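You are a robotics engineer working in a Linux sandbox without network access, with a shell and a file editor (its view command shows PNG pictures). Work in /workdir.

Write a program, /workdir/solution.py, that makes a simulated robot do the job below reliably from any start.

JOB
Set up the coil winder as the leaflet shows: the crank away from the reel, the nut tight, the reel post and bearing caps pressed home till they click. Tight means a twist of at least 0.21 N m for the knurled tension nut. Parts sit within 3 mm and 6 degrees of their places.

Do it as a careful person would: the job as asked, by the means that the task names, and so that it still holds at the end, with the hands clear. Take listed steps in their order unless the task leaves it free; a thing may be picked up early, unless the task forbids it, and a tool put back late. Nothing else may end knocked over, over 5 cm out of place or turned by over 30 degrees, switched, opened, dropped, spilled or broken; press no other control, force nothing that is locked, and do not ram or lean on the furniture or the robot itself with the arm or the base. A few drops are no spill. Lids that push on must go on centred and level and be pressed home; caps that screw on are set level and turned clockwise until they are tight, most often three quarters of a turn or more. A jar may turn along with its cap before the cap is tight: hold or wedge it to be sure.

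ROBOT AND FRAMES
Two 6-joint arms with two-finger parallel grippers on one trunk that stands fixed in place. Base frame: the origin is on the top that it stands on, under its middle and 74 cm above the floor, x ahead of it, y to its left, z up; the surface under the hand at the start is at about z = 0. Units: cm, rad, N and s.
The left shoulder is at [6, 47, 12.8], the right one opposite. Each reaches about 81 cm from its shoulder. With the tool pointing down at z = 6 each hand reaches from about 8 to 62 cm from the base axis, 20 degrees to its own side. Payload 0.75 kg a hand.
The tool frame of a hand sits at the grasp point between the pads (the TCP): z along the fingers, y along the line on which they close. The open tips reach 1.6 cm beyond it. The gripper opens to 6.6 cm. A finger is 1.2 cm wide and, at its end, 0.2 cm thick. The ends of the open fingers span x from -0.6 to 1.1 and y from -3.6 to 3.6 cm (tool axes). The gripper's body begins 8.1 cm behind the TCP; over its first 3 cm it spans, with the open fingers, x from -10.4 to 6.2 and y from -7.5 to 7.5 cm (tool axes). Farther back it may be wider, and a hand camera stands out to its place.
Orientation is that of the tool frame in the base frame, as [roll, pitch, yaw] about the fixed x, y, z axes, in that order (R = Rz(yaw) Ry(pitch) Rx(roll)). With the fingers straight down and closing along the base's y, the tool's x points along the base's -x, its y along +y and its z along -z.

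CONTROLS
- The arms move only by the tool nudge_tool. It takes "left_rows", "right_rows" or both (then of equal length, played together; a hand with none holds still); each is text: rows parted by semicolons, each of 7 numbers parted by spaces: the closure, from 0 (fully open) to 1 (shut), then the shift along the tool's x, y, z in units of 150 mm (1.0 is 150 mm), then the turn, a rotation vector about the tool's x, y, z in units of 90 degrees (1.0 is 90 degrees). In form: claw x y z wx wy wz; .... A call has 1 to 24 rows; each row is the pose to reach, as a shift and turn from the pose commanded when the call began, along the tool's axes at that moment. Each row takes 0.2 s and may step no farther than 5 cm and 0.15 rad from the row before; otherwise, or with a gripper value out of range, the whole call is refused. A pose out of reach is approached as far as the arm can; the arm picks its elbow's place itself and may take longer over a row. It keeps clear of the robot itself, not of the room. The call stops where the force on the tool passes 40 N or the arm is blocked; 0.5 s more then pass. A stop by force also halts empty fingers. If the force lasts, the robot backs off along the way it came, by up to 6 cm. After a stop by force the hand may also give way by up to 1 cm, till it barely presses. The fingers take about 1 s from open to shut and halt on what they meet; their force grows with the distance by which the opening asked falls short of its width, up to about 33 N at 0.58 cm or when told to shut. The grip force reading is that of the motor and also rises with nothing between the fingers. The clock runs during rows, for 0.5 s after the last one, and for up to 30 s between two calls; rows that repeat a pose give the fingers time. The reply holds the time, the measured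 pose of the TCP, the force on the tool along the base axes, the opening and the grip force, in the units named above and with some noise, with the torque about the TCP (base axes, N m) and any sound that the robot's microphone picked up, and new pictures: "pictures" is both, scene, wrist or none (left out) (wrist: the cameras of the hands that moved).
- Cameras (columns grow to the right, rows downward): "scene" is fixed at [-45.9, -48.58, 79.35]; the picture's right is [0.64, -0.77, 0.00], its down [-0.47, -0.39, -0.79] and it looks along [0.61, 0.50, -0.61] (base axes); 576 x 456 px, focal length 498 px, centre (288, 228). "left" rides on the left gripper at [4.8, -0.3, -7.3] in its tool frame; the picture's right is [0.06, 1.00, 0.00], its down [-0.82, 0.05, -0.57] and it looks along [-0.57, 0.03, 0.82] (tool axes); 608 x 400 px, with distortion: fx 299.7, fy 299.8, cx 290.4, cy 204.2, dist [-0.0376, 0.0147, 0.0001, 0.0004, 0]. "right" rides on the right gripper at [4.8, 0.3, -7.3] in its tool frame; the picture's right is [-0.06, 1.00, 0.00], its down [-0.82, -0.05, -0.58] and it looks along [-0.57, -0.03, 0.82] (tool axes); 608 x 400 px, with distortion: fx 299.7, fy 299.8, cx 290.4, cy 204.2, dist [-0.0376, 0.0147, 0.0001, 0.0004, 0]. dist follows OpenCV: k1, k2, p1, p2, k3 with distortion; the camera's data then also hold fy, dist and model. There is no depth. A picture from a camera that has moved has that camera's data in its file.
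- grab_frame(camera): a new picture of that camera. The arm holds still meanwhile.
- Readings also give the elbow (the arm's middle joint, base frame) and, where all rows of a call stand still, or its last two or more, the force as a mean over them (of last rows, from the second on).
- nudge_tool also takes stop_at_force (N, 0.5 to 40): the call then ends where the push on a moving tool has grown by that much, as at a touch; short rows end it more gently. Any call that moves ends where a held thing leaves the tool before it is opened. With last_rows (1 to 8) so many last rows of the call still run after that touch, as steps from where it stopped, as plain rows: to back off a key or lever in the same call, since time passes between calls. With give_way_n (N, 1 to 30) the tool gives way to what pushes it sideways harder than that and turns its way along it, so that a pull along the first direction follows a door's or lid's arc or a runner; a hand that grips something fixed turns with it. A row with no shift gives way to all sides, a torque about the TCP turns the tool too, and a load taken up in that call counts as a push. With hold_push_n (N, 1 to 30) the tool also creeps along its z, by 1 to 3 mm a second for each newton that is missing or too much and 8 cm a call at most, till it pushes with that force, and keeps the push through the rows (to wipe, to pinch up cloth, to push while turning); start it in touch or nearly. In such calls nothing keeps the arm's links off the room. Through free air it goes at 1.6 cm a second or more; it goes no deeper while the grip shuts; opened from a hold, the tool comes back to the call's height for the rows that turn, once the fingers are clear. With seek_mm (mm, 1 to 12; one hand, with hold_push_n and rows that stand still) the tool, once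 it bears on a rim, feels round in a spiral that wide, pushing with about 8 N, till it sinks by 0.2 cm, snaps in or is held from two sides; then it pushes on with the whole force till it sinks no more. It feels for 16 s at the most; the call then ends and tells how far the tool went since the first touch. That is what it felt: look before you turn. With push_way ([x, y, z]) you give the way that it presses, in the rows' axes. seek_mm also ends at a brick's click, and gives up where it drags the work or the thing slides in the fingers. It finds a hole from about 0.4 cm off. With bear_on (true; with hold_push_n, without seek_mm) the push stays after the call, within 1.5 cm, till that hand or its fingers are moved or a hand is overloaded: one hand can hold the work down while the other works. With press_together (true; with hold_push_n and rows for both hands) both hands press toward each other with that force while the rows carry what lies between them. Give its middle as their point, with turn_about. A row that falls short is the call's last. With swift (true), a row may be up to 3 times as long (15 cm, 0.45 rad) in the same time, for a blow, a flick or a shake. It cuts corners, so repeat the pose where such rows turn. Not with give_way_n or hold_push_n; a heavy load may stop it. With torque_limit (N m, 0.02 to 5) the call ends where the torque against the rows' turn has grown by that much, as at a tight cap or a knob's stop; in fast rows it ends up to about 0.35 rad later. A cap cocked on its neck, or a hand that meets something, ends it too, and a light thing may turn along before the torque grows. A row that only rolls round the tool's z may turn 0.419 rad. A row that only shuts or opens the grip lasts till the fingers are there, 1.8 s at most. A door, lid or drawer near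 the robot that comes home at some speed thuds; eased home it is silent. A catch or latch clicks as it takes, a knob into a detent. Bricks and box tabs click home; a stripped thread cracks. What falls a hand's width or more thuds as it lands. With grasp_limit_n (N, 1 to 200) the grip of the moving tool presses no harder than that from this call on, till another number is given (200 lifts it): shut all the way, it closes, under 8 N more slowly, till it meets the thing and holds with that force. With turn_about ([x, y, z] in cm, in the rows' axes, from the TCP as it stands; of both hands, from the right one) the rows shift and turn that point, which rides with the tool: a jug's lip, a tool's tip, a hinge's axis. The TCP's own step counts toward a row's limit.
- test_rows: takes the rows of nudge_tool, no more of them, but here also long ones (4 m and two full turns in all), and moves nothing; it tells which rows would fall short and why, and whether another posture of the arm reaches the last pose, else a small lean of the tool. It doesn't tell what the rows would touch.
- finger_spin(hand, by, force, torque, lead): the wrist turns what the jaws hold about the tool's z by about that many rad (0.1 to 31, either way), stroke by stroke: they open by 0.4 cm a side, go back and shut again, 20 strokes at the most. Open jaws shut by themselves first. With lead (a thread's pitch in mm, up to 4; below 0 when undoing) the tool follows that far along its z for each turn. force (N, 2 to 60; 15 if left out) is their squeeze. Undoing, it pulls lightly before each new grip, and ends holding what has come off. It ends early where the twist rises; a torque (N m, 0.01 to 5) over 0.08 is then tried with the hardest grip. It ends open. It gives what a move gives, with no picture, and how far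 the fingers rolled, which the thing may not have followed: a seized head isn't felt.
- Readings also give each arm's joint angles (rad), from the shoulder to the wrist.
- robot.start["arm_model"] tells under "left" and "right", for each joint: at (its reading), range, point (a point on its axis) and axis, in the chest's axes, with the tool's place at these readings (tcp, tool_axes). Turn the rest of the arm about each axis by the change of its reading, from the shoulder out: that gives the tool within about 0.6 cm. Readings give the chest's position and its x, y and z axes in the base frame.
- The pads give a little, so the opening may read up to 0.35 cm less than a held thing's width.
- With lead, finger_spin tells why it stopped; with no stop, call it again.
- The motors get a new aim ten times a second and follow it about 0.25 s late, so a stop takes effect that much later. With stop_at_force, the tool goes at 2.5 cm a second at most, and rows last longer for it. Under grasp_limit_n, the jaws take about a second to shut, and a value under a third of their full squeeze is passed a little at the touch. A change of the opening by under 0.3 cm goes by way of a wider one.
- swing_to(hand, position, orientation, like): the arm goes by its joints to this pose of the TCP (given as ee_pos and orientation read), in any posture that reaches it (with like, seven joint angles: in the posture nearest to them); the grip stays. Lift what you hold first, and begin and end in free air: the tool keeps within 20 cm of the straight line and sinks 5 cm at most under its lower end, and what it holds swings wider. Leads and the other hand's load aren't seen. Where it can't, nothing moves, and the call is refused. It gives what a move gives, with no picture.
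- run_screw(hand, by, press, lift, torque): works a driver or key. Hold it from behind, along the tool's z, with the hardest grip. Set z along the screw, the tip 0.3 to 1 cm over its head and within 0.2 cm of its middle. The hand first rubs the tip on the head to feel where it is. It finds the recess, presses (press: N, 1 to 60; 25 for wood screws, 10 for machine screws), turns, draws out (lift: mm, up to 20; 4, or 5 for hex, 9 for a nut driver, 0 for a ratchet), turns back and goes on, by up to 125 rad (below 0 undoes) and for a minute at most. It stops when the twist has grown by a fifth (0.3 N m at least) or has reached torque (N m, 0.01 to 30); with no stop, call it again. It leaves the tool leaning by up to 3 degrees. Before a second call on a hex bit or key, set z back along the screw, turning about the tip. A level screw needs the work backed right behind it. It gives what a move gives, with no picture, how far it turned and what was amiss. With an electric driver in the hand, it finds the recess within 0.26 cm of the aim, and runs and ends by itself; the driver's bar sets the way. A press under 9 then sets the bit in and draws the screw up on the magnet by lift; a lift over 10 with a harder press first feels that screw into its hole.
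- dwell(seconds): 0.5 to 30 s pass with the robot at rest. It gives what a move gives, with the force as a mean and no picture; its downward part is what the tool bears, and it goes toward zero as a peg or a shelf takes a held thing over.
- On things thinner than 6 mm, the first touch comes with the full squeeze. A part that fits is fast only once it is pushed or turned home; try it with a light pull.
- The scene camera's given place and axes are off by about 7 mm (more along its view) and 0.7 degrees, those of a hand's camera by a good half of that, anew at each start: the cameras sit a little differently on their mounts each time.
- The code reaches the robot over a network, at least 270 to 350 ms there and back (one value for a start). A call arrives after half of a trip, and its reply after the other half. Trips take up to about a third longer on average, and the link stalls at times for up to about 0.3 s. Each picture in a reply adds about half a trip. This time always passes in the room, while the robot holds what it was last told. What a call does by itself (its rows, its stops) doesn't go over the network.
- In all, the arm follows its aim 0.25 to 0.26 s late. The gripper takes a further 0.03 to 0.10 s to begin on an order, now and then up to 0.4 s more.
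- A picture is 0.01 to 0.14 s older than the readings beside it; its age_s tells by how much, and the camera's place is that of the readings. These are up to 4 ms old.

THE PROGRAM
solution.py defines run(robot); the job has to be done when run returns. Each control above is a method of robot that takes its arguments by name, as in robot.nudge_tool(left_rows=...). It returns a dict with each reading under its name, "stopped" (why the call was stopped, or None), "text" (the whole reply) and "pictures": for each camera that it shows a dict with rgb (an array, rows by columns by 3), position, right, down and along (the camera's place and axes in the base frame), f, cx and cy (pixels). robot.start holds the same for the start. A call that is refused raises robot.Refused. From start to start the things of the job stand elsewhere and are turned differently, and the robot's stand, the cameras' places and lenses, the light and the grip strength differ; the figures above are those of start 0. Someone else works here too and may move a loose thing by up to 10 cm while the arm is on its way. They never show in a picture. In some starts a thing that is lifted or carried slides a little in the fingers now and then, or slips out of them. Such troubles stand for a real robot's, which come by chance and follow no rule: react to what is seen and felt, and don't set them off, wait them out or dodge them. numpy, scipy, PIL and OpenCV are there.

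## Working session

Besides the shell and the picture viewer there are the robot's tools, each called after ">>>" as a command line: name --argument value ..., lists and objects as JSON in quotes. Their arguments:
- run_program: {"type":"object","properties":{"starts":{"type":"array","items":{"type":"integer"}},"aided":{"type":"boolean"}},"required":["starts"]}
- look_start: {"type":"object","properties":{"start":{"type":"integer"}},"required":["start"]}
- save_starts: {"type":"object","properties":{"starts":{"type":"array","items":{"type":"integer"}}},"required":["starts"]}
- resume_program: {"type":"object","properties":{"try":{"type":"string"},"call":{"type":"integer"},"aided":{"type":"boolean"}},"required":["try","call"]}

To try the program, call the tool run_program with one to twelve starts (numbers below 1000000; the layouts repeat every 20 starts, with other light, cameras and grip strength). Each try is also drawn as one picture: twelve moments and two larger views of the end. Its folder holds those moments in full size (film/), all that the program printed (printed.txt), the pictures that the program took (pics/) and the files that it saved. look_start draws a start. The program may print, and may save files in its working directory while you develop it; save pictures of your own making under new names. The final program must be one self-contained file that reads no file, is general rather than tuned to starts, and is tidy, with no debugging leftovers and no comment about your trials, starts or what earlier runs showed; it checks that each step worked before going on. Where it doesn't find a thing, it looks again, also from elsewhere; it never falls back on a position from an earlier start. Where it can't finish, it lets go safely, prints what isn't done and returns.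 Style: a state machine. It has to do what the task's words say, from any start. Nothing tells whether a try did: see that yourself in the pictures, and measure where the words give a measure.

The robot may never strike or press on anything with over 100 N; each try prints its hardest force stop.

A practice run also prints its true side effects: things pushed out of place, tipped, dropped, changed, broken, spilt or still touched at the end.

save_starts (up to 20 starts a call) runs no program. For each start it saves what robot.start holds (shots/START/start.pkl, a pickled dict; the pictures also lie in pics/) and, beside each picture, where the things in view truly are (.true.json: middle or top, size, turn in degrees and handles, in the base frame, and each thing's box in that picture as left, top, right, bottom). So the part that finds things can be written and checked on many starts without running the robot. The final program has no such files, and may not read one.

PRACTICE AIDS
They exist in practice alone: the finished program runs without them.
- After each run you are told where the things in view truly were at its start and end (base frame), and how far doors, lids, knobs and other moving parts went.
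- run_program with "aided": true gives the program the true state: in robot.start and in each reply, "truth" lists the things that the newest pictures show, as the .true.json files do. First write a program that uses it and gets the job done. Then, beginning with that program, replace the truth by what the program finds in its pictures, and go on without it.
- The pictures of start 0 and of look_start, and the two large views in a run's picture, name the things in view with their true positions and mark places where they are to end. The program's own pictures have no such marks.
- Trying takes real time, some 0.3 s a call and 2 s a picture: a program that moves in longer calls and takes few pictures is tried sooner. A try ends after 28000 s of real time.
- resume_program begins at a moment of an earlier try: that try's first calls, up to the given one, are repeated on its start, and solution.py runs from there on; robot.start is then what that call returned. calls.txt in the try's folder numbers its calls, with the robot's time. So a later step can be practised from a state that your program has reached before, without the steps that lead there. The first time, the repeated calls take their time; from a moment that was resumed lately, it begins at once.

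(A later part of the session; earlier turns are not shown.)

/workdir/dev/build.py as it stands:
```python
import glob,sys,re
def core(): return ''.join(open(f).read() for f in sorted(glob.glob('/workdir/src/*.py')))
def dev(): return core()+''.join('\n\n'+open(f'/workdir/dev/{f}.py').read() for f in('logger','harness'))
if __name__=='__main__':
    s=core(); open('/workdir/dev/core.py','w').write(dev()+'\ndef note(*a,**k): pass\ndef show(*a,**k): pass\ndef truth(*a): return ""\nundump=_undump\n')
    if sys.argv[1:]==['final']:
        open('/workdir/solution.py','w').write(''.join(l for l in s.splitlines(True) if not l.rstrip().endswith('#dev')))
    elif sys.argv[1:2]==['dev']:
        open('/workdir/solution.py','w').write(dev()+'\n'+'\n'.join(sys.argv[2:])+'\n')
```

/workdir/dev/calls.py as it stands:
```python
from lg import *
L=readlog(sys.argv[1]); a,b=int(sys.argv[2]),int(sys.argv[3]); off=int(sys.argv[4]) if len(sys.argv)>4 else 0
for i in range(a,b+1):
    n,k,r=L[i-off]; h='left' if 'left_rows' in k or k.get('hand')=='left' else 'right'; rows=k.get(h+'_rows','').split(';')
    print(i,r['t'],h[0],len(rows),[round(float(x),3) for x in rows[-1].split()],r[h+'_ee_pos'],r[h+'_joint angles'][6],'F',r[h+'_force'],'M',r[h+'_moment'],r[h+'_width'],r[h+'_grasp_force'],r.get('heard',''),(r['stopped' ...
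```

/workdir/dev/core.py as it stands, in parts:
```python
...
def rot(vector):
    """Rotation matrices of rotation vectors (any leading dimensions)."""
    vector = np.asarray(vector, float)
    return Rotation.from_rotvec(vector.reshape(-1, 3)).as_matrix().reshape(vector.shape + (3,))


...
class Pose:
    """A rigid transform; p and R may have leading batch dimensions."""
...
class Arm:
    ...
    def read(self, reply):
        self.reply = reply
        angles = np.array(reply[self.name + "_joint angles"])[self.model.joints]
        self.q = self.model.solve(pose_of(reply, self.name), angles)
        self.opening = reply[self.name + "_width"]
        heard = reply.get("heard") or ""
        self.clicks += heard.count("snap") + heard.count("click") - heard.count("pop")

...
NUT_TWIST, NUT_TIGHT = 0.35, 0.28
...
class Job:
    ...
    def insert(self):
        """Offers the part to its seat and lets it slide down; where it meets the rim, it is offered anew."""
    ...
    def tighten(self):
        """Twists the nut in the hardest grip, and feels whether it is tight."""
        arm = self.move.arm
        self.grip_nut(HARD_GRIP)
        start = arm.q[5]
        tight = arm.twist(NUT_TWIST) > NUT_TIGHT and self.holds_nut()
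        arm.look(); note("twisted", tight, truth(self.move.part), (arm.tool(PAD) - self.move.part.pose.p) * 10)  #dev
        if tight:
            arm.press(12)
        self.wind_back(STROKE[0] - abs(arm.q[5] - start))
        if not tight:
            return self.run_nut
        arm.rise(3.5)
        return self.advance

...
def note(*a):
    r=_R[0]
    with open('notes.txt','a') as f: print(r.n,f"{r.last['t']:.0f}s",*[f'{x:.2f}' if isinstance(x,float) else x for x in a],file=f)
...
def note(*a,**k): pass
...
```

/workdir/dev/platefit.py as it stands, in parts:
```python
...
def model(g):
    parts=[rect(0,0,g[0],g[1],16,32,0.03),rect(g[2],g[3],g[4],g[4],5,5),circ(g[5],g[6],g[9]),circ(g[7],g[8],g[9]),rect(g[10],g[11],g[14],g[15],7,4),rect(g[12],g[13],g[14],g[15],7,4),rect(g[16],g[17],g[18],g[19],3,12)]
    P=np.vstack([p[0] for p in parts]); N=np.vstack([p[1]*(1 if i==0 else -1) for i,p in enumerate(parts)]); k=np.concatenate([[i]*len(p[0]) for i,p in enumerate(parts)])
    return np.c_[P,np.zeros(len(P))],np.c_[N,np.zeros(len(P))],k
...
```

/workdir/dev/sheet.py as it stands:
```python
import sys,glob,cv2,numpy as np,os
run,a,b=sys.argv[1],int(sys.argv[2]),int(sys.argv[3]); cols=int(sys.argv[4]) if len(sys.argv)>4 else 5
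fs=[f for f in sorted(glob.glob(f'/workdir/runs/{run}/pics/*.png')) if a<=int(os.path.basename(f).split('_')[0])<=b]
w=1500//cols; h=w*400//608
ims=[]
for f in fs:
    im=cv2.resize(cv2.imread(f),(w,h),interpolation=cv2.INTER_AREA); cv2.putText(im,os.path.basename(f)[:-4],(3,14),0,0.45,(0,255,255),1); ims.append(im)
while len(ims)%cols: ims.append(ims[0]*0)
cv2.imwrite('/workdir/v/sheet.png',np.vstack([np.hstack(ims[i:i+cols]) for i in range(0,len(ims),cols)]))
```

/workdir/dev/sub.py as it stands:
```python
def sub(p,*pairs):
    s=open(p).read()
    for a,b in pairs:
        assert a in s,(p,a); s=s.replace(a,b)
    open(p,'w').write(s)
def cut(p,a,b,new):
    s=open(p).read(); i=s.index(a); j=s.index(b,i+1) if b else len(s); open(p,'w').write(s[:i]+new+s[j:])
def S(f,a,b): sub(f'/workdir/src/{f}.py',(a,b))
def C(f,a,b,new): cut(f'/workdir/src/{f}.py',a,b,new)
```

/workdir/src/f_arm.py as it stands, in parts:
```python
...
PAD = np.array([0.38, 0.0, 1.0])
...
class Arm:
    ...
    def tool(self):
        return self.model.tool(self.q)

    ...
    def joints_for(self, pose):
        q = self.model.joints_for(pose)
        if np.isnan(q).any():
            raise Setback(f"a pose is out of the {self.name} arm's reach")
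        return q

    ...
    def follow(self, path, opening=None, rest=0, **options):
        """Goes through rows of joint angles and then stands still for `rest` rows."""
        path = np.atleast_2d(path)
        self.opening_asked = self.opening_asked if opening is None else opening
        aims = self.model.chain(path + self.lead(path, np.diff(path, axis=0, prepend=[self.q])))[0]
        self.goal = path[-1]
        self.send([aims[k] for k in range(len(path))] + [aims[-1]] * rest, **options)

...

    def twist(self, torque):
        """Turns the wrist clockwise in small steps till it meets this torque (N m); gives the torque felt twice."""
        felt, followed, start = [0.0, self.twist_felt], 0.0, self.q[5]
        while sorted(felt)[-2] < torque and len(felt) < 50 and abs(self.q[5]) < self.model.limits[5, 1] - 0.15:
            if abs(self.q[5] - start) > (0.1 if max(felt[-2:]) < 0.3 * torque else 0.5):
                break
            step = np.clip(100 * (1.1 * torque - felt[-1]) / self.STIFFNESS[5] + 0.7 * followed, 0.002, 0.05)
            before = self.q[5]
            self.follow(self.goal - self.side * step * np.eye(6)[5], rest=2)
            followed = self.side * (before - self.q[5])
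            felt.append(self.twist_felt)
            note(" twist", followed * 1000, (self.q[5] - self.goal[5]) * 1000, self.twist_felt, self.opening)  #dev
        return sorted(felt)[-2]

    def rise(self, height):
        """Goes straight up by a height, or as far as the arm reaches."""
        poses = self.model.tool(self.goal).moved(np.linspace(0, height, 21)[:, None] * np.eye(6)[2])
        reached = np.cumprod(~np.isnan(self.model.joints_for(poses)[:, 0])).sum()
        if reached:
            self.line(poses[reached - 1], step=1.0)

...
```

```bash
cd /workdir; grep -n -B32 -A60 SETBACK runs/040_start222/notes.txt | grep -v " has " | cut -c1-210; echo; grep "== plan\|lose\|gone" runs/040_start223/notes.txt | cut -c1-150
```

```text
384-692 1259s expected  lean 0.16 [-0. -0. -1.] 1.94
385-692 1259s held [0.29 0.26 0.32 0.32 0.65 0.67 0.8  0.83 0.71 0.69 0.67 0.67 0.39 0.34 0.49 0.47 0.45 0.39 0.4  0.39 0.35 0.42 0.41 0.38 0.42 0.38 0.36 0.36] [-0.19  0.03 -0.25 -0.03  0.33  0.1 ]
386-692 1259s plate 0.97 44 [-0.18  0.1   0.   -0.    0.    0.  ]
387-692 1259s > insert cpu 101
388-696 1264s settled [ 0.07 -0.5  -2.29 -0.39  0.17 -0.01]
389-702 1270s sunk 0.10 [ 0.18  1.62  1.01  0.13 -0.11  0.  ] [4.8, 14.6, 7.6] 0
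390-702 1270s > press cpu 101
391-703 1272s pressed [-0.05  0.7   0.83 -0.22 -0.01  0.42] [-5.9, -16.0, -0.3] 0
392-706 1276s > check cpu 101
393-707 1278s check 0.65 124 [ 0.38  0.18  1.54 -0.33 -0.26  0.23] 
394-707 1278s > advance cpu 101
395-707 1278s > choose cpu 101
396-707 1278s == plan bearing cap right 1.11 4.80 6.40 lean 20.00 20.00 True [23.63  9.04  7.8 ]
397-707 1278s > look cpu 105
398-709 1289s look 0.90 154 [-0.16  0.57 -0.01 -0.   -0.    0.24] 
399-709 1289s > pick cpu 106
400-716 1297s between 0.92 
401-718 1300s closed 4.73 28.70 [ 0.5  -0.29 -0.26  0.04 -0.09 -0.09]
402-719 1302s > carry cpu 106
403-720 1307s expected  lean 19.91 [ 0.    0.34 -0.94] 4.73
404-720 1307s held [ 0.03  0.26  0.26  0.26  0.59  0.59  0.81  0.81  0.49  0.48  0.48  0.64  0.01  0.63 -0.15  0.51 -0.19  0.12 -0.19  0.23 -0.2   0.11 -0.22  0.08 -0.21  0.05 -0.21  0.03] [-0.45 -0.03  0.38 -0
405-720 1307s plate 1.00 67 [-0.32 -0.35  0.   -0.   -0.   -0.02]
406-720 1307s > insert cpu 106
407-724 1312s settled [ 0.62 -0.53 -1.42  0.19  0.11  0.37]
408-734 1322s sunk 0.27 [ 0.03 -1.33  2.73 -0.05 -0.13  0.13] [1.3, 6.6, 2.1] 0
409-738 1330s sunk 0.66 [-0.   -4.09  6.58 -0.4  -0.04 -0.09] [-3.9, -10.2, -0.9] 0
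410-746 1343s sunk 0.22 [-0.25 -3.63  2.2  -0.63  0.05  0.06] [-3.6, -11.7, -2.3] 0
411-746 1343s > press cpu 106
412-747 1344s pressed [-0.45 -5.23  1.23 -0.92  0.15  0.11] [6.4, 18.0, 6.0] 0
413-749 1350s pressed [-2.88 -6.38  1.57 -0.91  0.32  0.57] [4.7, 15.6, 6.7] 0
414-751 1356s pressed [-3.54 -6.74  1.46 -0.78  0.11  0.88] [8.3, 26.9, 11.3] 0
415-753 1361s pressed [-3.8  -7.32  1.35 -0.73  0.06  0.73] [8.0, 28.4, 15.6] 0
416:754 1364s SETBACK press the right arm stopped: stopped in row 8 (right hand): the force on the tool passed its limit at 40 N (the readings are from after the stop); the commanded pose is now the measured on
417-754 1364s > recover cpu 106
418-757 1371s > carry cpu 106
419-759 1378s expected  lean 20.05 [-0.12 -0.32 -0.94] 4.73
420-759 1378s held [ 0.1   0.33  0.33  0.38  0.72  0.72  0.84  0.84  0.71  0.7   0.56  0.73  0.1   0.69 -0.04  0.38 -0.01  0.37 -0.07  0.41 -0.06  0.2  -0.06  0.24 -0.1   0.21 -0.09  0.17] [-0.35 -0.02  0.23 -0
421-759 1378s > set_down cpu 107
422-769 1390s > choose cpu 107
423-774 1414s examined bearing cap 0.00 bearing cap 0.74 [12.32 -0.05  0.9 ]
424-774 1414s == plan bearing cap left 2.17 4.80 6.40 lean 20.00 20.00 True [23.63  9.04  7.8 ]
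425-774 1414s > look cpu 112
426-775 1424s look 0.93 154 [ 0.29 -0.01 -0.01  0.   -0.    0.16] 
427-775 1424s > pick cpu 112
428-782 1432s between 0.67 
429-784 1436s closed 4.72 29.10 [ 1.26  0.25 -0.48 -0.03  0.06  0.23]
430-785 1438s > carry cpu 112
431-787 1445s expected  lean 19.95 [ 0.    0.34 -0.94] 4.72
432-787 1445s held [ 0.1   0.42  0.11  0.45  0.58  0.63  0.82  0.76  0.71  0.61  0.18  0.62  0.17  0.58  0.01  0.52 -0.01  0.21  0.02  0.18 -0.01  0.18 -0.02  0.18 -0.02  0.12 -0.06  0.11] [-0.85  0.43  0.67 -0
433-787 1445s plate 0.92 69 [-0.5   0.19  0.    0.   -0.   -0.04]
434-787 1445s > insert cpu 113
435-791 1450s settled [ 0.04 -1.41  0.03 -0.25 -0.09 -0.26]
436-796 1455s HEARD snap
437-798 1457s sunk -0.02 [ 0.59 -0.81 -0.17 -0.23 -0.27  0.04] [2.6, -5.3, 13.4] 1
438-798 1457s > press cpu 113
439-799 1458s pressed [ 0.65 -0.99 -0.22 -0.29 -0.21  1.39] [-1.1, 1.1, 13.9] 1
440-799 1458s pressed [ 0.65 -0.99 -0.22 -0.29 -0.21  1.39] [-1.1, 1.1, 13.9] 1
441-802 1463s > check cpu 113
442-803 1464s check 0.94 154 [-0.01 -0.34  0.04 -0.93 -0.24  1.2 ] 
443-803 1464s > advance cpu 113
444-803 1464s > choose cpu 113
445-803 1464s == plan bearing cap left 3.32 1.80 3.40 lean 0.01 0.00 False [12.5  0.   0. ]
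446-803 1464s > look cpu 116
447-804 1473s look 0.75 146 [-0.44 -0.61  0.    0.   -0.   -0.06] 
448-804 1473s > pick cpu 116
449-811 1482s between 0.74 
450-813 1484s closed 1.69 29.00 [-1.27  1.1  -4.18  0.29  0.19  0.08]
451-814 1486s > carry cpu 117
452-815 1490s expected  lean 0.48 [ 0.   -0.01 -1.  ] 1.69
453-815 1490s held [ 0.1   0.08  0.22  0.21  0.53  0.54  0.74  0.74  0.51  0.51  0.34  0.37  0.22  0.26  0.13  0.04 -0.05 -0.07 -0.07 -0.06 -0.04 -0.02 -0.02 -0.03 -0.   -0.02  0.    0.01] [ 0.06  0.06  0.11 -0
454-815 1490s > set_down cpu 117
455-823 1500s > choose cpu 117
456-823 1500s == plan bearing cap left 0.93 4.80 6.40 lean 10.00 10.00 True [23.53 -2.36  7.8 ]
457-823 1500s > look cpu 119
458-824 1506s look 0.63 156 [-0.09 -1.5  -0.01 -0.   -0.   -0.35] 
459-824 1506s > pick cpu 119
460-831 1514s between 0.65 
461-833 1517s closed 4.72 29.30 [-1.    1.28 -0.62  0.12  0.09 -0.  ]
462-834 1519s > carry cpu 119
463-836 1526s expected  lean 10.39 [ 0.   -0.18 -0.98] 4.72
464-836 1526s held [ 0.02  0.   -0.   -0.02  0.56  0.58  0.75  0.75  0.61  0.63  0.57  0.47  0.03  0.19  0.09  0.07  0.08  0.03 -0.    0.03  0.01  0.02  0.01 -0.02 -0.02  0.01 -0.03 -0.04] [ 0.47  0.16  0.29 -0
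465-836 1526s plate 0.92 63 [-0.99  0.39 -0.    0.    0.   -0.03]
466-836 1526s > insert cpu 119
467-840 1531s settled [-1.22  0.03 -3.06  0.42  0.1   0.02]
468-844 1535s HEARD snap
469-844 1535s sunk 0.00 [ 0.35  0.13  0.02 -0.27 -0.21  0.08] [1.7, -2.4, 7.6] 1
470-844 1535s > press cpu 119
471-845 1536s pressed [ 0.43  0.29  0.02 -0.14 -0.21 -0.14] [2.1, -5.9, 8.6] 1
472-845 1536s pressed [ 0.43  0.29  0.02 -0.14 -0.21 -0.14] [2.1, -5.9, 8.6] 1
473-848 1541s > check cpu 119
474-849 1542s check 0.65 155 [-0.76  0.45  0.83  2.   -1.57 -0.22] 
475-849 1542s > advance cpu 120
476-849 1542s > choose cpu 120

43 118s == plan guide pin left -0.45 1.20 2.80 lean 0.01 0.00 True [31.55  1.86  0.8 ]
54 160s closed 1.05 25.20 [ 0.21 -0.08 -1.11 -0.2   0.09 -0.13]
76 190s == plan guide pin right 0.86 1.20 2.80 lean 20.02 20.00 True [31.6  -5.14  0.8 ]
87 215s closed 1.07 25.30 [-0.2  -0.6  -2.41  0.    0.06 -0.17]
109 245s == plan guide roller left 2.04 3.20 4.80 lean 0.00 0.00 True [31.55  1.86  2.4 ]
120 276s closed 3.09 25.40 [-1.64  0.81 -1.99  0.06  0.02 -0.03]
154 322s == plan guide roller right 1.57 3.20 4.80 lean 0.00 0.00 True [31.6  -5.14  2.4 ]
166 338s closed 3.10 25.20 [-0.02 -0.4   0.06  0.12  0.07 -0.03]
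199 397s == plan reel post left -1.12 1.20 2.80 lean 0.04 0.00 True [28.91  8.84  0.9 ]
209 426s closed 1.13 25.50 [ 0.85  0.22 -0.79  0.07 -0.22  0.02]
235 464s == plan cork brake disc left 0.17 4.40 6.00 lean 0.01 0.00 True [28.91  8.84  2.8 ]
238 469s lose cork brake disc [29.63 42.58  0.4 ]
246 488s == plan cork brake disc left 0.17 4.40 6.00 lean 0.00 0.00 True [28.91  8.84  2.8 ]
256 507s closed 4.12 24.90 [-0.3  -0.35 -1.34 -0.14  0.25 -0.21]
286 549s == plan copper wire reel left -1.05 5.60 6.60 lean 0.01 0.00 True [28.91  8.84  3.6 ]
296 567s closed 5.58 24.50 [-0.37  0.2  -0.68 -0.1   0.22  0.  ]
325 612s == plan blue collar left 2.21 3.20 4.80 lean 0.00 0.00 True [28.91  8.84  7.6 ]
337 628s closed 3.11 24.80 [-0.13  0.07 -0.52  0.17  0.03 -0.12]
362 660s == plan knurled tension nut left -0.50 3.00 4.60 lean 0.00 0.00 True [28.91  8.84  9.55]
372 678s closed 2.88 25.00 [-0.97  0.35 -1.9   0.05  0.19 -0.15]
755 1283s == plan winder upright right -0.95 1.60 3.20 lean 0.03 0.00 True [23.77 -0.79  0.8 ]
766 1305s closed 1.55 25.30 [ 0.02 -0.77 -3.07 -0.29  0.2   0.19]
785 1330s == plan winder upright left 1.42 4.00 5.60 lean 20.02 20.00 True [ 23.84 -12.19   0.8 ]
796 1352s closed 3.97 25.00 [ 0.53  0.15 -0.49  0.04 -0.08  0.23]
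815 1378s == plan crank mandrel right -0.45 2.00 3.60 lean 0.01 0.00 True [23.8  -6.49  7.7 ]
826 1399s closed 1.92 25.30 [-0.76 -0.02 -0.8  -0.2  -0.08  0.37]
850 1434s == plan bearing cap right 0.54 4.80 6.40 lean 0.01 0.00 True [23.77 -0.79  7.8 ]
862 1450s closed 4.73 24.80 [-0.35 -1.   -1.22 -0.08  0.05 -0.21]
880 1474s == plan bearing cap right 3.44 1.80 3.40 lean 0.01 0.00 False [12.5  0.   0. ]
890 1494s closed 1.67 25.20 [ 0.38  0.53 -0.26 -0.17  0.19  0.08]
901 1511s == plan bearing cap right 1.27 4.80 6.40 lean 0.00 0.00 True [ 23.84 -12.19   7.8 ]
911 1529s closed 4.75 24.60 [ 0.1   0.65 -0.61  0.06 -0.05  0.23]
```

```bash
cd /workdir; awk '$1>=480 && $1<=756' runs/040_start223/notes.txt | awk '/ twist /{printf "%s/%s ", $4,$6; next} {print substr($0,1,130)}' | grep -v "> " | head -70; cat > /tmp/nuts.py <<'E'
import glob,re
for f in sorted(glob.glob('/workdir/runs/0[234]*/notes.txt')):
    if int(f.split('/')[3][:3])<28: continue
    L=open(f).read().splitlines(); g=[float(l.split()[4]) for l in L if ' closed ' in l]; o=[];cur=[]
    for l in L:
        if ' twist ' in l: cur.append(float(l.split()[5]))
        if ' twisted ' in l: o.append(sorted(cur+[0,0])[-2]); cur=[]
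    if o: print(f.split('/')[3][9:],max(g),o,end=' | ')
E
python3 /tmp/nuts.py
```

```text
484 880s stroke 4.94 2.95 10.38 0.06 [0.5  0.6  7.94] [-6.1, 11.5, -3.7]
485 882s stroke 5.07 2.95 13.79 0.09 [0.83 0.34 8.12] [-5.6, 10.8, -4.1]
486 884s stroke 5.20 2.95 9.59 0.09 [0.16 0.36 9.45] [-1.2, 1.7, -0.1]
487 886s stroke 5.33 2.95 5.86 0.07 [0.27 0.17 9.33] [4.0, -6.4, 0.6]
488 888s stroke 5.46 2.95 8.74 0.13 [0.29 0.11 9.19] [4.8, -6.3, 0.2]
489 890s stroke 5.59 2.95 5.77 0.05 [0.22 0.14 9.42] [6.7, -10.1, 1.5]
496 903s stroke 5.72 2.82 11.01 0.09 [1.12 1.27 9.12] [-6.0, 9.9, -5.2]
497 905s stroke 5.85 2.82 13.70 0.12 [1.52 0.26 9.18] [-3.9, 6.4, -3.0]
498 907s stroke 5.98 2.83 13.63 0.14 [ 0.84 -0.63  9.59] [-1.3, 2.3, -1.7]
499 909s stroke 6.11 2.92 12.12 0.12 [ 0.07 -1.17  9.76] [7.1, -11.6, 1.3]
500 912s stroke 6.24 2.78 19.38 0.14 [-7.05 -6.63  9.41] [6.3, -17.7, 1.3]
26.78/0.15 39.25/0.19 49.15/0.10 55.09/0.07 511 928s twisted False  [0.08 0.29 8.55]
518 939s stroke 6.37 2.93 10.09 0.05 [ 0.51  0.46 11.56] [-2.4, 3.6, 0.3]
519 941s stroke 6.50 2.71 16.23 0.13 [10.78  0.95 12.8 ] [4.9, -2.7, -3.2]
22.00/0.24 31.60/0.18 44.04/0.15 58.77/0.12 48.03/0.04 59.18/0.02 532 959s twisted False  [-0.05 -0.32  9.55]
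539 970s stroke 6.63 2.82 12.13 0.09 [5.36 5.69 9.62] [-6.6, 14.8, -4.8]
21.13/0.22 26.97/0.25 38.24/0.11 54.53/0.12 55.82/0.07 56.99/0.04 552 988s twisted False  [-0.12  0.4   9.66]
559 998s stroke 6.76 2.94 14.62 0.12 [ 0.64  0.77 11.86] [-4.6, 9.0, -2.1]
560 1001s stroke 6.89 2.80 28.98 0.22 [ 9.92  0.97 12.53] [-1.0, 3.8, -6.3]
9.02/0.24 28.77/0.21 36.82/0.18 51.22/0.16 56.03/0.17 53.13/0.03 57.36/-0.05 574 1020s twisted False  [ 0.03  0.14 10.75]
581 1031s stroke 7.02 2.83 12.92 0.16 [ 4.95  5.28 10.7 ] [-7.0, 15.3, -3.6]
10.67/0.26 27.68/0.14 41.09/0.17 56.53/0.08 58.43/0.07 593 1048s twisted False  [-0.    0.73  9.25]
600 1059s stroke 7.15 2.83 5.21 0.09 [ 4.93  5.55 10.2 ] [-6.1, 13.5, -3.6]
5.29/0.28 19.88/0.25 23.58/0.23 47.06/0.13 47.95/0.15 49.64/0.12 58.65/0.03 54.02/0.00 615 1079s twisted False  [-0.03 -0.26 10.36]
622 1090s stroke 7.28 2.94 9.86 0.09 [ 0.4   0.48 11.45] [-1.4, 2.6, -0.1]
623 1092s stroke 7.41 2.84 13.66 0.08 [-0.69  0.17 12.54] [-7.2, 10.6, -2.5]
624 1095s stroke 7.54 2.91 15.53 0.15 [-0.53  0.52 12.73] [-5.0, 7.4, -1.3]
8.78/0.17 29.62/0.19 41.69/0.18 54.85/0.10 50.86/0.13 57.26/0.07 56.26/0.03 638 1115s twisted False  [ 0.08  0.03 10.44]
645 1125s stroke 7.67 2.94 9.30 0.10 [-1.43 -1.73 10.93] [-7.8, 10.7, -2.6]
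646 1127s stroke 7.80 2.86 10.77 0.09 [-0.16  0.14 10.78] [-4.2, 7.4, -0.5]
647 1129s stroke 7.93 2.90 24.59 0.20 [-0.15  0.24 11.27] [-1.1, 1.8, -0.8]
18.25/0.18 30.43/0.19 42.91/0.16 55.77/0.15 54.52/0.13 54.89/0.09 61.61/-0.01 661 1149s twisted False  [0.35 1.6  9.16]
668 1159s stroke 8.06 2.86 3.49 0.12 [ 4.73  5.33 10.1 ] [-4.5, 11.5, -2.3]
6.56/0.23 21.65/0.21 29.67/0.20 48.69/0.20 56.58/0.14 42.30/0.14 69.84/0.02 41.14/-0.02 683 1180s twisted False  [ 0.29  0.76 10.39]
690 1190s stroke 8.19 2.88 12.25 0.12 [ 4.38  5.14 11.21] [-4.0, 10.6, -0.3]
10.84/0.18 32.37/0.18 45.41/0.15 55.76/0.13 48.12/0.12 60.32/-0.01 53.40/-0.04 704 1209s twisted False  [ 0.01 -0.93 10.87]
711 1220s stroke 8.32 2.97 12.56 0.01 [ 0.44  0.49 10.38] [-6.9, 11.2, -2.9]
712 1222s stroke 8.45 2.77 26.34 0.25 [ 9.14  1.   10.59] [1.5, 1.2, 0.5]
15.14/0.25 21.43/0.30 30.99/0.25 38.97/0.18 44.45/0.16 57.50/0.12 53.54/0.08 54.66/0.05 727 1243s twisted False  [0.03 0.66 9.15]
734 1253s stroke 8.58 2.89 9.72 0.13 [ 4.24  4.98 10.1 ] [-4.3, 11.6, -4.1]
20.86/0.24 22.98/0.28 33.89/0.28 35.86/0.16 42.62/0.14 58.75/0.10 51.59/0.11 58.75/0.02 53.89/0.01 750 1275s twisted True  [0.14 0.08 9.67]
755 1283s == plan winder upright right -0.95 1.60 3.20 lean 0.03 0.00 True [23.77 -0.79  0.8 ]
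60 28.5 [0.35] | 61 26.7 [0.14, 0.37] | 62 33.3 [0.38] | 64 33.4 [0.36] | 66 33.7 [0.21, 0.27, 0.36] | 70 33.9 [0.36] | 74 33.4 [0.06, 0.35] | 77 33.3 [0.36] | 78 24.9 [0.24, 0.37] | 79 27.6 [0.37] | 73 25.5 [0.37] | 78 24.6 [0.35] | 80 33.7 [0.36] | 82 30.6 [0.35] | 85 30.3 [0.37] | 87 33.3 [0.39] | 89 33.3 [0.38] | 90 20.5 [0.32] | 92 29.3 [0.37] | 93 33.4 [0.35] | 95 33.6 [0.36] | 97 33.2 [0.41] | 100 33.3 [0.36] | 102 33.8 [0.39] | 107 23.4 [0.02, 0.36] | 108 33.4 [0.31] | 110 23.7 [0.37] | 120 30.7 [0.37] | 121 33.7 [0.35] | 122 22.4 [0.39] | 123 33.4 [0.26, 0.39] | 124 33.5 [0.37] | 130 23.7 [0.15, 0.2, 0.14, 0.21, 0.22, 0.36] | 131 33.6 [0.08, 0.35] | 133 25.6 [0.04, 0.03, 0.11, 0.07, 0.06, 0.08, 0.12, 0.1, 0.1, 0.1, 0.13, 0.08, 0.11, 0.08, 0.11, 0.15, 0.14, 0.2, 0.12, 0.13, 0.19, 0.18, 0.13, 0.38] | 136 33.4 [0.21, 0.32] | 137 33.8 [0.35] | 138 26.6 [0.19, 0.35] | 140 23.7 [0.35] | 214 33.3 [0.02, 0.36] | 220 23.5 [0.12, 0.15, 0.21, 0.24, 0.24, 0.39] | 221 28.5 [0.2, 0.32] | 222 29.4 [0.35] | 223 25.5 [0.04, 0.15, 0.18, 0.22, 0.21, 0.17, 0.25, 0.18, 0.18, 0.21, 0.18, 0.25, 0.28] | 224 32.4 [0.38] | 225 33.4 [0.35] | 226 30.2 [0.39] | 227 28.5 [0.37] | 228 21.5 [0.18, 0.26, 0.21, 0.26, 0.23, 0.28, 0.29] | 229 33.7 [0.37] | 230 33.4 [0.37] | 
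```

```bash
cd /workdir; ./py dev/calls.py 040_start223 582 593 | cut -c1-200; ./py dev/calls.py 040_start223 738 749 | cut -c1-200; ls runs/040_start223/ck | grep -E "tighten|reach" | tr '\n' ' '; ls runs/040_start228/ck | grep -E "tighten|reach" | tr '\n' ' ';  ls runs/040_start220/ck | grep -E "tighten|reach" | tr '\n' ' '; grep -h "twist" runs/040_start225/notes.txt runs/040_start230/notes.txt;  ./py dev/sheet.py 040_start223 500 620 4; sed -n '498,502p' runs/040_start223/calls.txt
```

```text
582 1032.8 l 3 [1.0, -0.049, 0.006, -0.02, -0.001, -0.003, -0.018] [29.32, 9.43, 11.07] 1.866 F [0.3, 1.0, -3.9] M [-0.22, -0.13, 0.03] 2.83 10.2  
583 1034.4 l 2 [0.333, 0.0, 0.0, 0.0, 0.0, 0.0, 0.0] [29.32, 9.44, 11.08] 1.866 F [0.2, 0.9, -2.6] M [-0.2, -0.25, -0.02] 4.44 0.0  
584 1036.2 l 5 [0.333, 0.055, 0.03, 0.003, 0.003, 0.007, -0.504] [28.56, 8.94, 10.87] 2.674 F [5.2, -8.6, -1.5] M [0.01, -0.15, -0.02] 4.44 0.0  
585 1037.2 l 1 [0.333, 0.012, -0.005, -0.051, 0.002, 0.004, 0.001] [28.5, 9.02, 11.2] 2.674 F [0.6, 0.0, -6.9] M [-0.25, -0.19, 0.0] 4.44 0.1  
586 1038.2 l 1 [0.333, -0.013, 0.0, 0.063, -0.001, -0.005, -0.0] [28.55, 8.95, 10.92] 2.674 F [8.5, -10.6, 0.8] M [0.32, 0.11, -0.04] 4.44 0.2  
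587 1039.8 l 2 [1.0, 0.0, 0.0, 0.0, 0.0, 0.0, 0.0] [28.56, 8.99, 10.88] 2.674 F [4.4, -6.3, -0.5] M [0.12, 0.08, -0.02] 2.86 25.4  
588 1041.2 l 3 [1.0, 0.006, -0.001, -0.006, -0.0, 0.001, 0.025] [28.56, 8.99, 10.88] 2.66 F [0.5, -1.7, 0.1] M [-0.19, -0.01, 0.27] 2.86 25.0  
589 1042.6 l 3 [1.0, 0.001, 0.001, 0.001, -0.001, 0.0, 0.012] [28.55, 9.06, 10.89] 2.635 F [-5.2, 8.4, -5.3] M [-0.26, -0.12, 0.16] 2.86 24.8  
590 1044.0 l 3 [1.0, 0.006, -0.003, 0.006, 0.0, 0.0, 0.027] [28.58, 9.04, 10.9] 2.594 F [-1.1, 3.0, 0.6] M [0.12, 0.02, 0.16] 2.86 25.3  
591 1045.4 l 3 [1.0, -0.005, 0.003, -0.003, 0.001, 0.0, 0.032] [28.6, 9.02, 10.9] 2.539 F [3.6, -4.4, -0.1] M [0.26, 0.16, 0.06] 2.9 24.9  
592 1046.8 l 3 [1.0, 0.001, -0.001, 0.003, -0.001, -0.001, 0.032] [28.61, 9.06, 10.92] 2.48 F [-3.9, 7.5, -1.2] M [-0.3, -0.17, 0.09] 2.87 25.2  
593 1047.8 l 1 [1.0, 0.0, 0.0, 0.0, 0.0, 0.0, 0.0] [28.61, 9.06, 10.92] 2.478 F [-3.1, 7.3, -1.2] M [-0.26, -0.13, 0.13] 2.87 25.2  
738 1259.0 l 1 [0.333, 0.015, -0.006, -0.054, 0.003, 0.005, 0.002] [28.54, 8.98, 11.17] 2.676 F [1.5, -2.9, -5.7] M [-0.23, -0.04, 0.04] 4.35 0.1  
739 1260.0 l 1 [0.333, -0.018, 0.003, 0.071, -0.004, -0.007, 0.0] [28.54, 8.9, 11.1] 2.676 F [5.3, -8.6, 1.8] M [0.1, 0.03, -0.05] 4.35 0.1  
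740 1261.4 l 2 [1.0, 0.0, 0.0, 0.0, 0.0, 0.0, 0.0] [28.56, 8.93, 10.95] 2.676 F [6.9, -10.4, 4.0] M [0.35, 0.15, -0.05] 2.89 24.7  
741 1262.8 l 3 [1.0, 0.006, -0.005, 0.013, -0.003, -0.003, 0.025] [28.57, 8.95, 10.96] 2.656 F [-3.2, 4.1, 0.3] M [-0.22, -0.34, 0.26] 2.91 24.9  
742 1264.2 l 3 [1.0, -0.006, 0.002, -0.004, 0.002, -0.001, 0.02] [28.57, 8.97, 10.96] 2.632 F [-1.8, 2.7, -1.1] M [-0.33, -0.06, 0.3] 2.91 24.8  
743 1265.6 l 3 [1.0, 0.001, -0.001, 0.001, -0.0, 0.0, 0.016] [28.59, 9.03, 10.96] 2.601 F [-2.1, 3.7, 0.2] M [-0.33, -0.01, 0.3] 2.91 24.4  
744 1267.0 l 3 [1.0, 0.005, -0.0, 0.002, -0.001, 0.001, 0.021] [28.6, 9.03, 10.96] 2.562 F [-1.0, 1.3, -0.5] M [0.08, -0.01, 0.16] 2.91 25.6  
745 1268.4 l 3 [1.0, 0.001, 0.0, 0.001, -0.0, -0.0, 0.029] [28.62, 9.02, 10.96] 2.52 F [-2.0, 2.1, 0.9] M [0.14, 0.03, 0.13] 2.91 24.7  
746 1269.8 l 3 [1.0, -0.003, 0.002, -0.003, 0.0, 0.0, 0.032] [28.64, 9.02, 10.96] 2.463 F [1.9, -2.3, 1.2] M [0.15, 0.03, 0.09] 2.89 24.6  
747 1271.2 l 3 [1.0, -0.001, 0.001, -0.001, 0.0, -0.0, 0.032] [28.65, 9.02, 10.97] 2.409 F [2.1, -2.1, 1.4] M [0.21, 0.12, 0.1] 2.9 24.8  
748 1272.6 l 3 [1.0, -0.0, 0.001, 0.002, -0.001, -0.0, 0.032] [28.68, 9.03, 10.97] 2.351 F [2.6, -4.1, 1.2] M [0.29, 0.15, 0.0] 2.86 24.6  
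749 1274.0 l 3 [1.0, 0.001, 0.001, 0.001, -0.001, 0.0, 0.032] [28.68, 8.99, 10.96] 2.299 F [-0.9, 2.5, 0.0] M [-0.38, -0.14, 0.03] 2.83 25.1  
0389_reach_nut.pkl 0410_tighten.pkl 0503_tighten.pkl 0522_tighten.pkl 0542_tighten.pkl 0563_tighten.pkl 0584_tighten.pkl 0603_tighten.pkl 0627_tighten.pkl 0650_tighten.pkl 0671_tighten.pkl 0693_tighten.pkl 0715_tighten.pkl 0737_tighten.pkl 0390_reach_nut.pkl 0488_tighten.pkl 0507_tighten.pkl 0531_tighten.pkl 0552_tighten.pkl 0574_tighten.pkl 0597_tighten.pkl 0623_tighten.pkl 0387_reach_nut.pkl 0483_tighten.pkl 0503_tighten.pkl 0524_tighten.pkl 0545_tighten.pkl 0566_tighten.pkl 0588_tighten.pkl 466 875s  twist 13.15 24.75 0.17 2.90
467 876s  twist 30.64 23.89 0.22 2.90
468 878s  twist 36.13 24.96 0.23 2.90
469 879s  twist 43.00 22.27 0.22 2.89
470 881s  twist 50.15 17.92 0.18 2.88
471 882s  twist 51.60 16.31 0.14 2.84
472 884s  twist 62.45 3.86 0.05 2.82
473 885s  twist 42.60 11.26 0.11 2.80
474 887s  twist 29.48 31.78 0.33 2.79
475 888s  twist 28.52 29.29 0.30 2.79
476 890s  twist 23.35 33.82 0.32 2.77
477 891s  twist 18.96 37.46 0.35 2.77
478 892s  twist 18.43 35.73 0.38 2.77
479 894s  twist 11.06 38.23 0.35 2.77
480 895s twisted True  [0.1  1.32 9.73]
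517 999s  twist 14.07 26.58 0.25 2.77
518 1000s  twist 25.22 23.90 0.19 2.77
519 1002s  twist 27.52 32.44 0.33 2.77
520 1003s  twist 19.31 38.04 0.37 2.77
521 1005s  twist 19.42 34.01 0.29 2.77
522 1006s  twist 21.56 34.84 0.40 2.77
523 1007s twisted True  [-0.2  -0.02  9.81]
498 906.7 s nudge_tool
499 909.2 s nudge_tool
500 911.7 s nudge_tool
501 913.1 s nudge_tool
502 914.5 s nudge_tool
```

View /workdir/v/sheet.png

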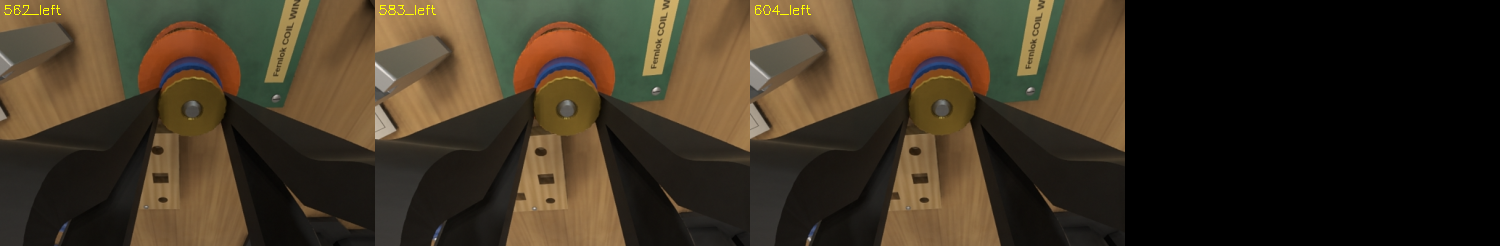

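```bash
cd /workdir; python3 - <<'E'
import sys; sys.path.insert(0,'dev')
from sub import *
s=open('src/f_arm.py').read()
a=s.index('    def twist(self, torque):'); b=s.index('    def rise(self')
print(s[a:b])
s=s[:a]+'''    def twist(self, torque, most):
        """Turns the fingers clockwise, by `most` or till they meet this torque (N m); gives the torque felt twice."""
        felt, followed, turn, pads = [0.0, self.twist_felt], 0.0, 0.0, self.model.tool(self.goal) @ Pose(PAD)
        while sorted(felt)[-2] < torque and turn < most:
            turn += np.clip(100 * (1.1 * torque - felt[-1]) / self.STIFFNESS[5] + 0.7 * followed, 0.002, 0.05)
            before = self.q[5]
            self.follow(self.joints_for(pads @ Pose(R=rot(turn * Z)) @ Pose(-PAD)), rest=2)
            followed = self.side * (before - self.q[5])
            felt.append(self.twist_felt)
            note(" twist", followed * 1000, (self.q[5] - self.goal[5]) * 1000, self.twist_felt, self.opening)  #dev
        return sorted(felt)[-2]

'''+s[b:]
open('src/f_arm.py','w').write(s)
S('k_job','''        """Twists the nut in the hardest grip, and feels whether it is tight."""''','''        """Twists the nut in the hardest grip, far enough for the pads to catch its knurl, and feels if it is tight."""''')
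S('k_job','arm.twist(NUT_TWIST) >','arm.twist(NUT_TWIST, 1.6) >')
E
python3 dev/build.py dev "STOP=lambda j,s:s.__name__=='advance'" "RESUME='/workdir/runs/040_start223/ck/0503_tighten.pkl'"
```

```text
    def twist(self, torque):
        """Turns the wrist clockwise in small steps till it meets this torque (N m); gives the torque felt twice."""
        felt, followed, start = [0.0, self.twist_felt], 0.0, self.q[5]
        while sorted(felt)[-2] < torque and len(felt) < 50 and abs(self.q[5]) < self.model.limits[5, 1] - 0.15:
            if abs(self.q[5] - start) > (0.1 if max(felt[-2:]) < 0.3 * torque else 0.5):
                break
            step = np.clip(100 * (1.1 * torque - felt[-1]) / self.STIFFNESS[5] + 0.7 * followed, 0.002, 0.05)
            before = self.q[5]
            self.follow(self.goal - self.side * step * np.eye(6)[5], rest=2)
            followed = self.side * (before - self.q[5])
            felt.append(self.twist_felt)
            note(" twist", followed * 1000, (self.q[5] - self.goal[5]) * 1000, self.twist_felt, self.opening)  #dev
        return sorted(felt)[-2]
```

>>> resume_program --try "040_start223" --call 503 --aided true

```text
start 223: the program ran to its end; ended at 946 s after 20 calls; force stops 0; side effects: none; picture: runs/041_start223/film.png
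truly, at the start (base frame, cm): winder upright middle [13.4, 3.8, 3.9], turned 144.0 degrees; winder upright middle [40.0, 7.5, 3.9], turned 118.0 degrees; crank mandrel middle [33.1, -29.1, 3.0], turned -90.0 degrees; cork brake disc middle [29.7, 42.3, 0.4], turned -63.0 degrees; copper wire reel middle [10.6, 17.2, 2.0], turned -166.0 degrees; blue collar middle [6.9, 29.5, 0.6], turned 109.0 degrees; guide pin middle [37.0, 3.4, 2.3], turned -38.0 degrees; guide roller middle [10.8, -5.4, 1.0], turned -13.0 degrees; guide pin middle [25.3, 15.9, 2.3], turned 148.0 degrees; guide roller middle [22.7, -31.5, 1.0], turned 64.0 degrees; bearing cap middle [10.2, -30.8, 0.9], turned 54.0 degrees; bearing cap middle [38.4, -5.5, 0.9], turned 72.0 degrees; reel post middle [18.4, 18.7, 4.7], turned 83.0 degrees; knurled tension nut middle [50.2, 25.1, 0.7], turned 55.0 degrees; leaflet middle [56.7, -6.5, 13.3], turned -93.0 degrees; g clamp middle [52.5, 40.0, 1.3], turned 82.0 degrees
truly, at the end (base frame, cm): winder upright middle [13.4, 3.8, 3.9], turned 144.0 degrees; winder upright middle [40.0, 7.5, 3.9], turned 118.0 degrees; crank mandrel middle [33.1, -29.1, 3.0], turned -90.0 degrees; copper wire reel middle [28.8, 8.6, 5.6], turned 124.0 degrees; blue collar middle [28.8, 8.6, 8.2], turned 14.0 degrees; guide roller middle [31.4, 1.6, 3.4], turned 84.0 degrees; guide pin middle [31.4, 1.6, 3.1], turned -79.0 degrees; guide roller middle [31.4, -5.4, 3.4], turned 170.0 degrees; bearing cap middle [10.2, -30.8, 0.9], turned 54.0 degrees; bearing cap middle [38.4, -5.5, 0.9], turned 72.0 degrees; reel post middle [28.8, 8.6, 5.6], turned -1.0 degrees; knurled tension nut middle [28.8, 8.6, 9.5], turned 3.0 degrees; leaflet middle [56.7, -6.5, 13.3],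 turned -93.0 degrees; adjustable spanner middle [54.5, -44.0, 0.8], turned -98.0 degrees; copper elbow middle [52.5, -60.0, 1.3], turned -50.0 degrees; grey felt pack middle [62.0, 27.0, 1.8], turned -93.0 degrees
```

```bash
cd /workdir; cat runs/041_start223/notes.txt; python3 dev/build.py dev "STOP=lambda j,s:s.__name__=='advance'" "RESUME='/workdir/runs/040_start228/ck/0488_tighten.pkl'"; grep -m1 "^488 " runs/040_start228/notes.txt runs/040_start228/calls.txt
```

```text
503 918s > tighten cpu 1
507 923s  twist 23.48 18.95 0.17 2.92
508 925s  twist 39.06 16.96 0.16 2.92
509 926s  twist 57.66 8.34 0.12 2.87
510 928s  twist 46.34 12.32 0.11 2.87
511 929s  twist 58.74 3.88 0.06 2.86
512 930s  twist 55.62 -1.47 0.00 2.82
513 932s  twist 29.84 18.94 0.18 2.84
514 933s  twist 28.42 31.79 0.32 2.83
515 935s  twist 22.43 35.67 0.35 2.84
516 936s  twist 11.51 43.50 0.42 2.84
517 937s  twist 10.35 37.86 0.41 2.84
518 938s twisted True T[-1.07 -2.4   0.  ] y3.0 t0 [0.37 1.1  8.93]
523 946s > advance cpu 1
runs/040_start228/notes.txt:488 905s > tighten cpu 62
runs/040_start228/calls.txt:488 904.6 s nudge_tool
```

>>> resume_program --try "040_start228" --call 488 --aided true

```text
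start 228: the program ran to its end; ended at 937 s after 22 calls; force stops 0; side effects: none; picture: runs/042_start228/film.png
truly, at the start (base frame, cm): winder upright middle [22.5, 25.4, 3.9], turned 41.0 degrees; winder upright middle [47.6, 23.2, 3.9], turned -90.0 degrees; crank mandrel middle [33.1, -29.1, 3.0], turned -90.0 degrees; cork brake disc middle [41.7, 27.7, 0.4], turned 179.0 degrees; copper wire reel middle [6.8, 18.6, 2.0], turned 171.0 degrees; blue collar middle [17.7, 35.8, 0.6], turned -166.0 degrees; guide pin middle [14.7, 29.8, 2.3], turned -57.0 degrees; guide roller middle [8.6, -7.6, 1.0], turned 46.0 degrees; guide pin middle [14.5, 14.7, 2.3], turned -168.0 degrees; guide roller middle [34.3, -47.3, 1.0], turned -43.0 degrees; bearing cap middle [38.3, -7.4, 0.9], turned -146.0 degrees; bearing cap middle [46.2, -30.0, 0.9], turned 118.0 degrees; reel post middle [36.7, 36.0, 4.7], turned -145.0 degrees; knurled tension nut middle [23.7, 34.6, 0.7], turned 99.0 degrees; leaflet middle [53.4, -2.0, 13.3], turned -90.0 degrees; g clamp middle [52.5, 40.0, 1.3], turned 82.0 degrees
truly, at the end (base frame, cm): winder upright middle [22.5, 25.4, 3.9], turned 41.0 degrees; winder upright middle [47.6, 23.2, 3.9], turned -90.0 degrees; crank mandrel middle [33.1, -29.1, 3.0], turned -90.0 degrees; copper wire reel middle [28.8, 8.6, 5.6], turned 111.0 degrees; blue collar middle [28.8, 8.6, 8.2], turned 136.0 degrees; guide roller middle [31.3, -5.5, 3.4], turned -154.0 degrees; guide roller middle [31.5, 1.6, 3.4], turned -68.0 degrees; bearing cap middle [38.3, -7.4, 0.9], turned -146.0 degrees; bearing cap middle [46.2, -30.0, 0.9], turned 118.0 degrees; reel post middle [28.8, 8.6, 5.6], turned 90.0 degrees; knurled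 tension nut middle [28.8, 8.6, 9.5], turned -4.0 degrees; leaflet middle [53.4, -2.0, 13.3], turned -90.0 degrees; adjustable spanner middle [54.5, -44.0, 0.8], turned -98.0 degrees; copper elbow middle [52.5, -60.0, 1.3], turned -50.0 degrees; grey felt pack middle [62.0, 27.0, 1.8], turned -93.0 degrees; g clamp middle [52.5, 40.0, 1.3], turned 82.0 degrees
```

```bash
cd /workdir; cat runs/042_start228/notes.txt
```

```text
488 905s > tighten cpu 1
492 910s  twist 26.18 13.78 0.13 2.93
493 911s  twist 36.46 20.27 0.20 2.93
494 913s  twist 51.21 12.69 0.09 2.92
495 914s  twist 55.21 7.81 0.05 2.92
496 916s  twist 47.65 10.48 0.07 2.87
497 917s  twist 53.92 6.86 0.08 2.86
498 919s  twist 57.50 -0.36 -0.05 2.81
499 920s  twist 32.16 17.73 0.18 2.79
500 922s  twist 32.38 28.25 0.25 2.79
501 923s  twist 32.63 31.08 0.26 2.79
502 924s  twist 31.40 34.31 0.28 2.79
503 926s  twist 29.70 37.19 0.36 2.79
504 927s  twist 26.96 33.95 0.36 2.82
505 928s twisted True T[-1.74  2.45  0.  ] y-4.0 t0 [0.59 1.08 8.95]
510 936s > advance cpu 1
```

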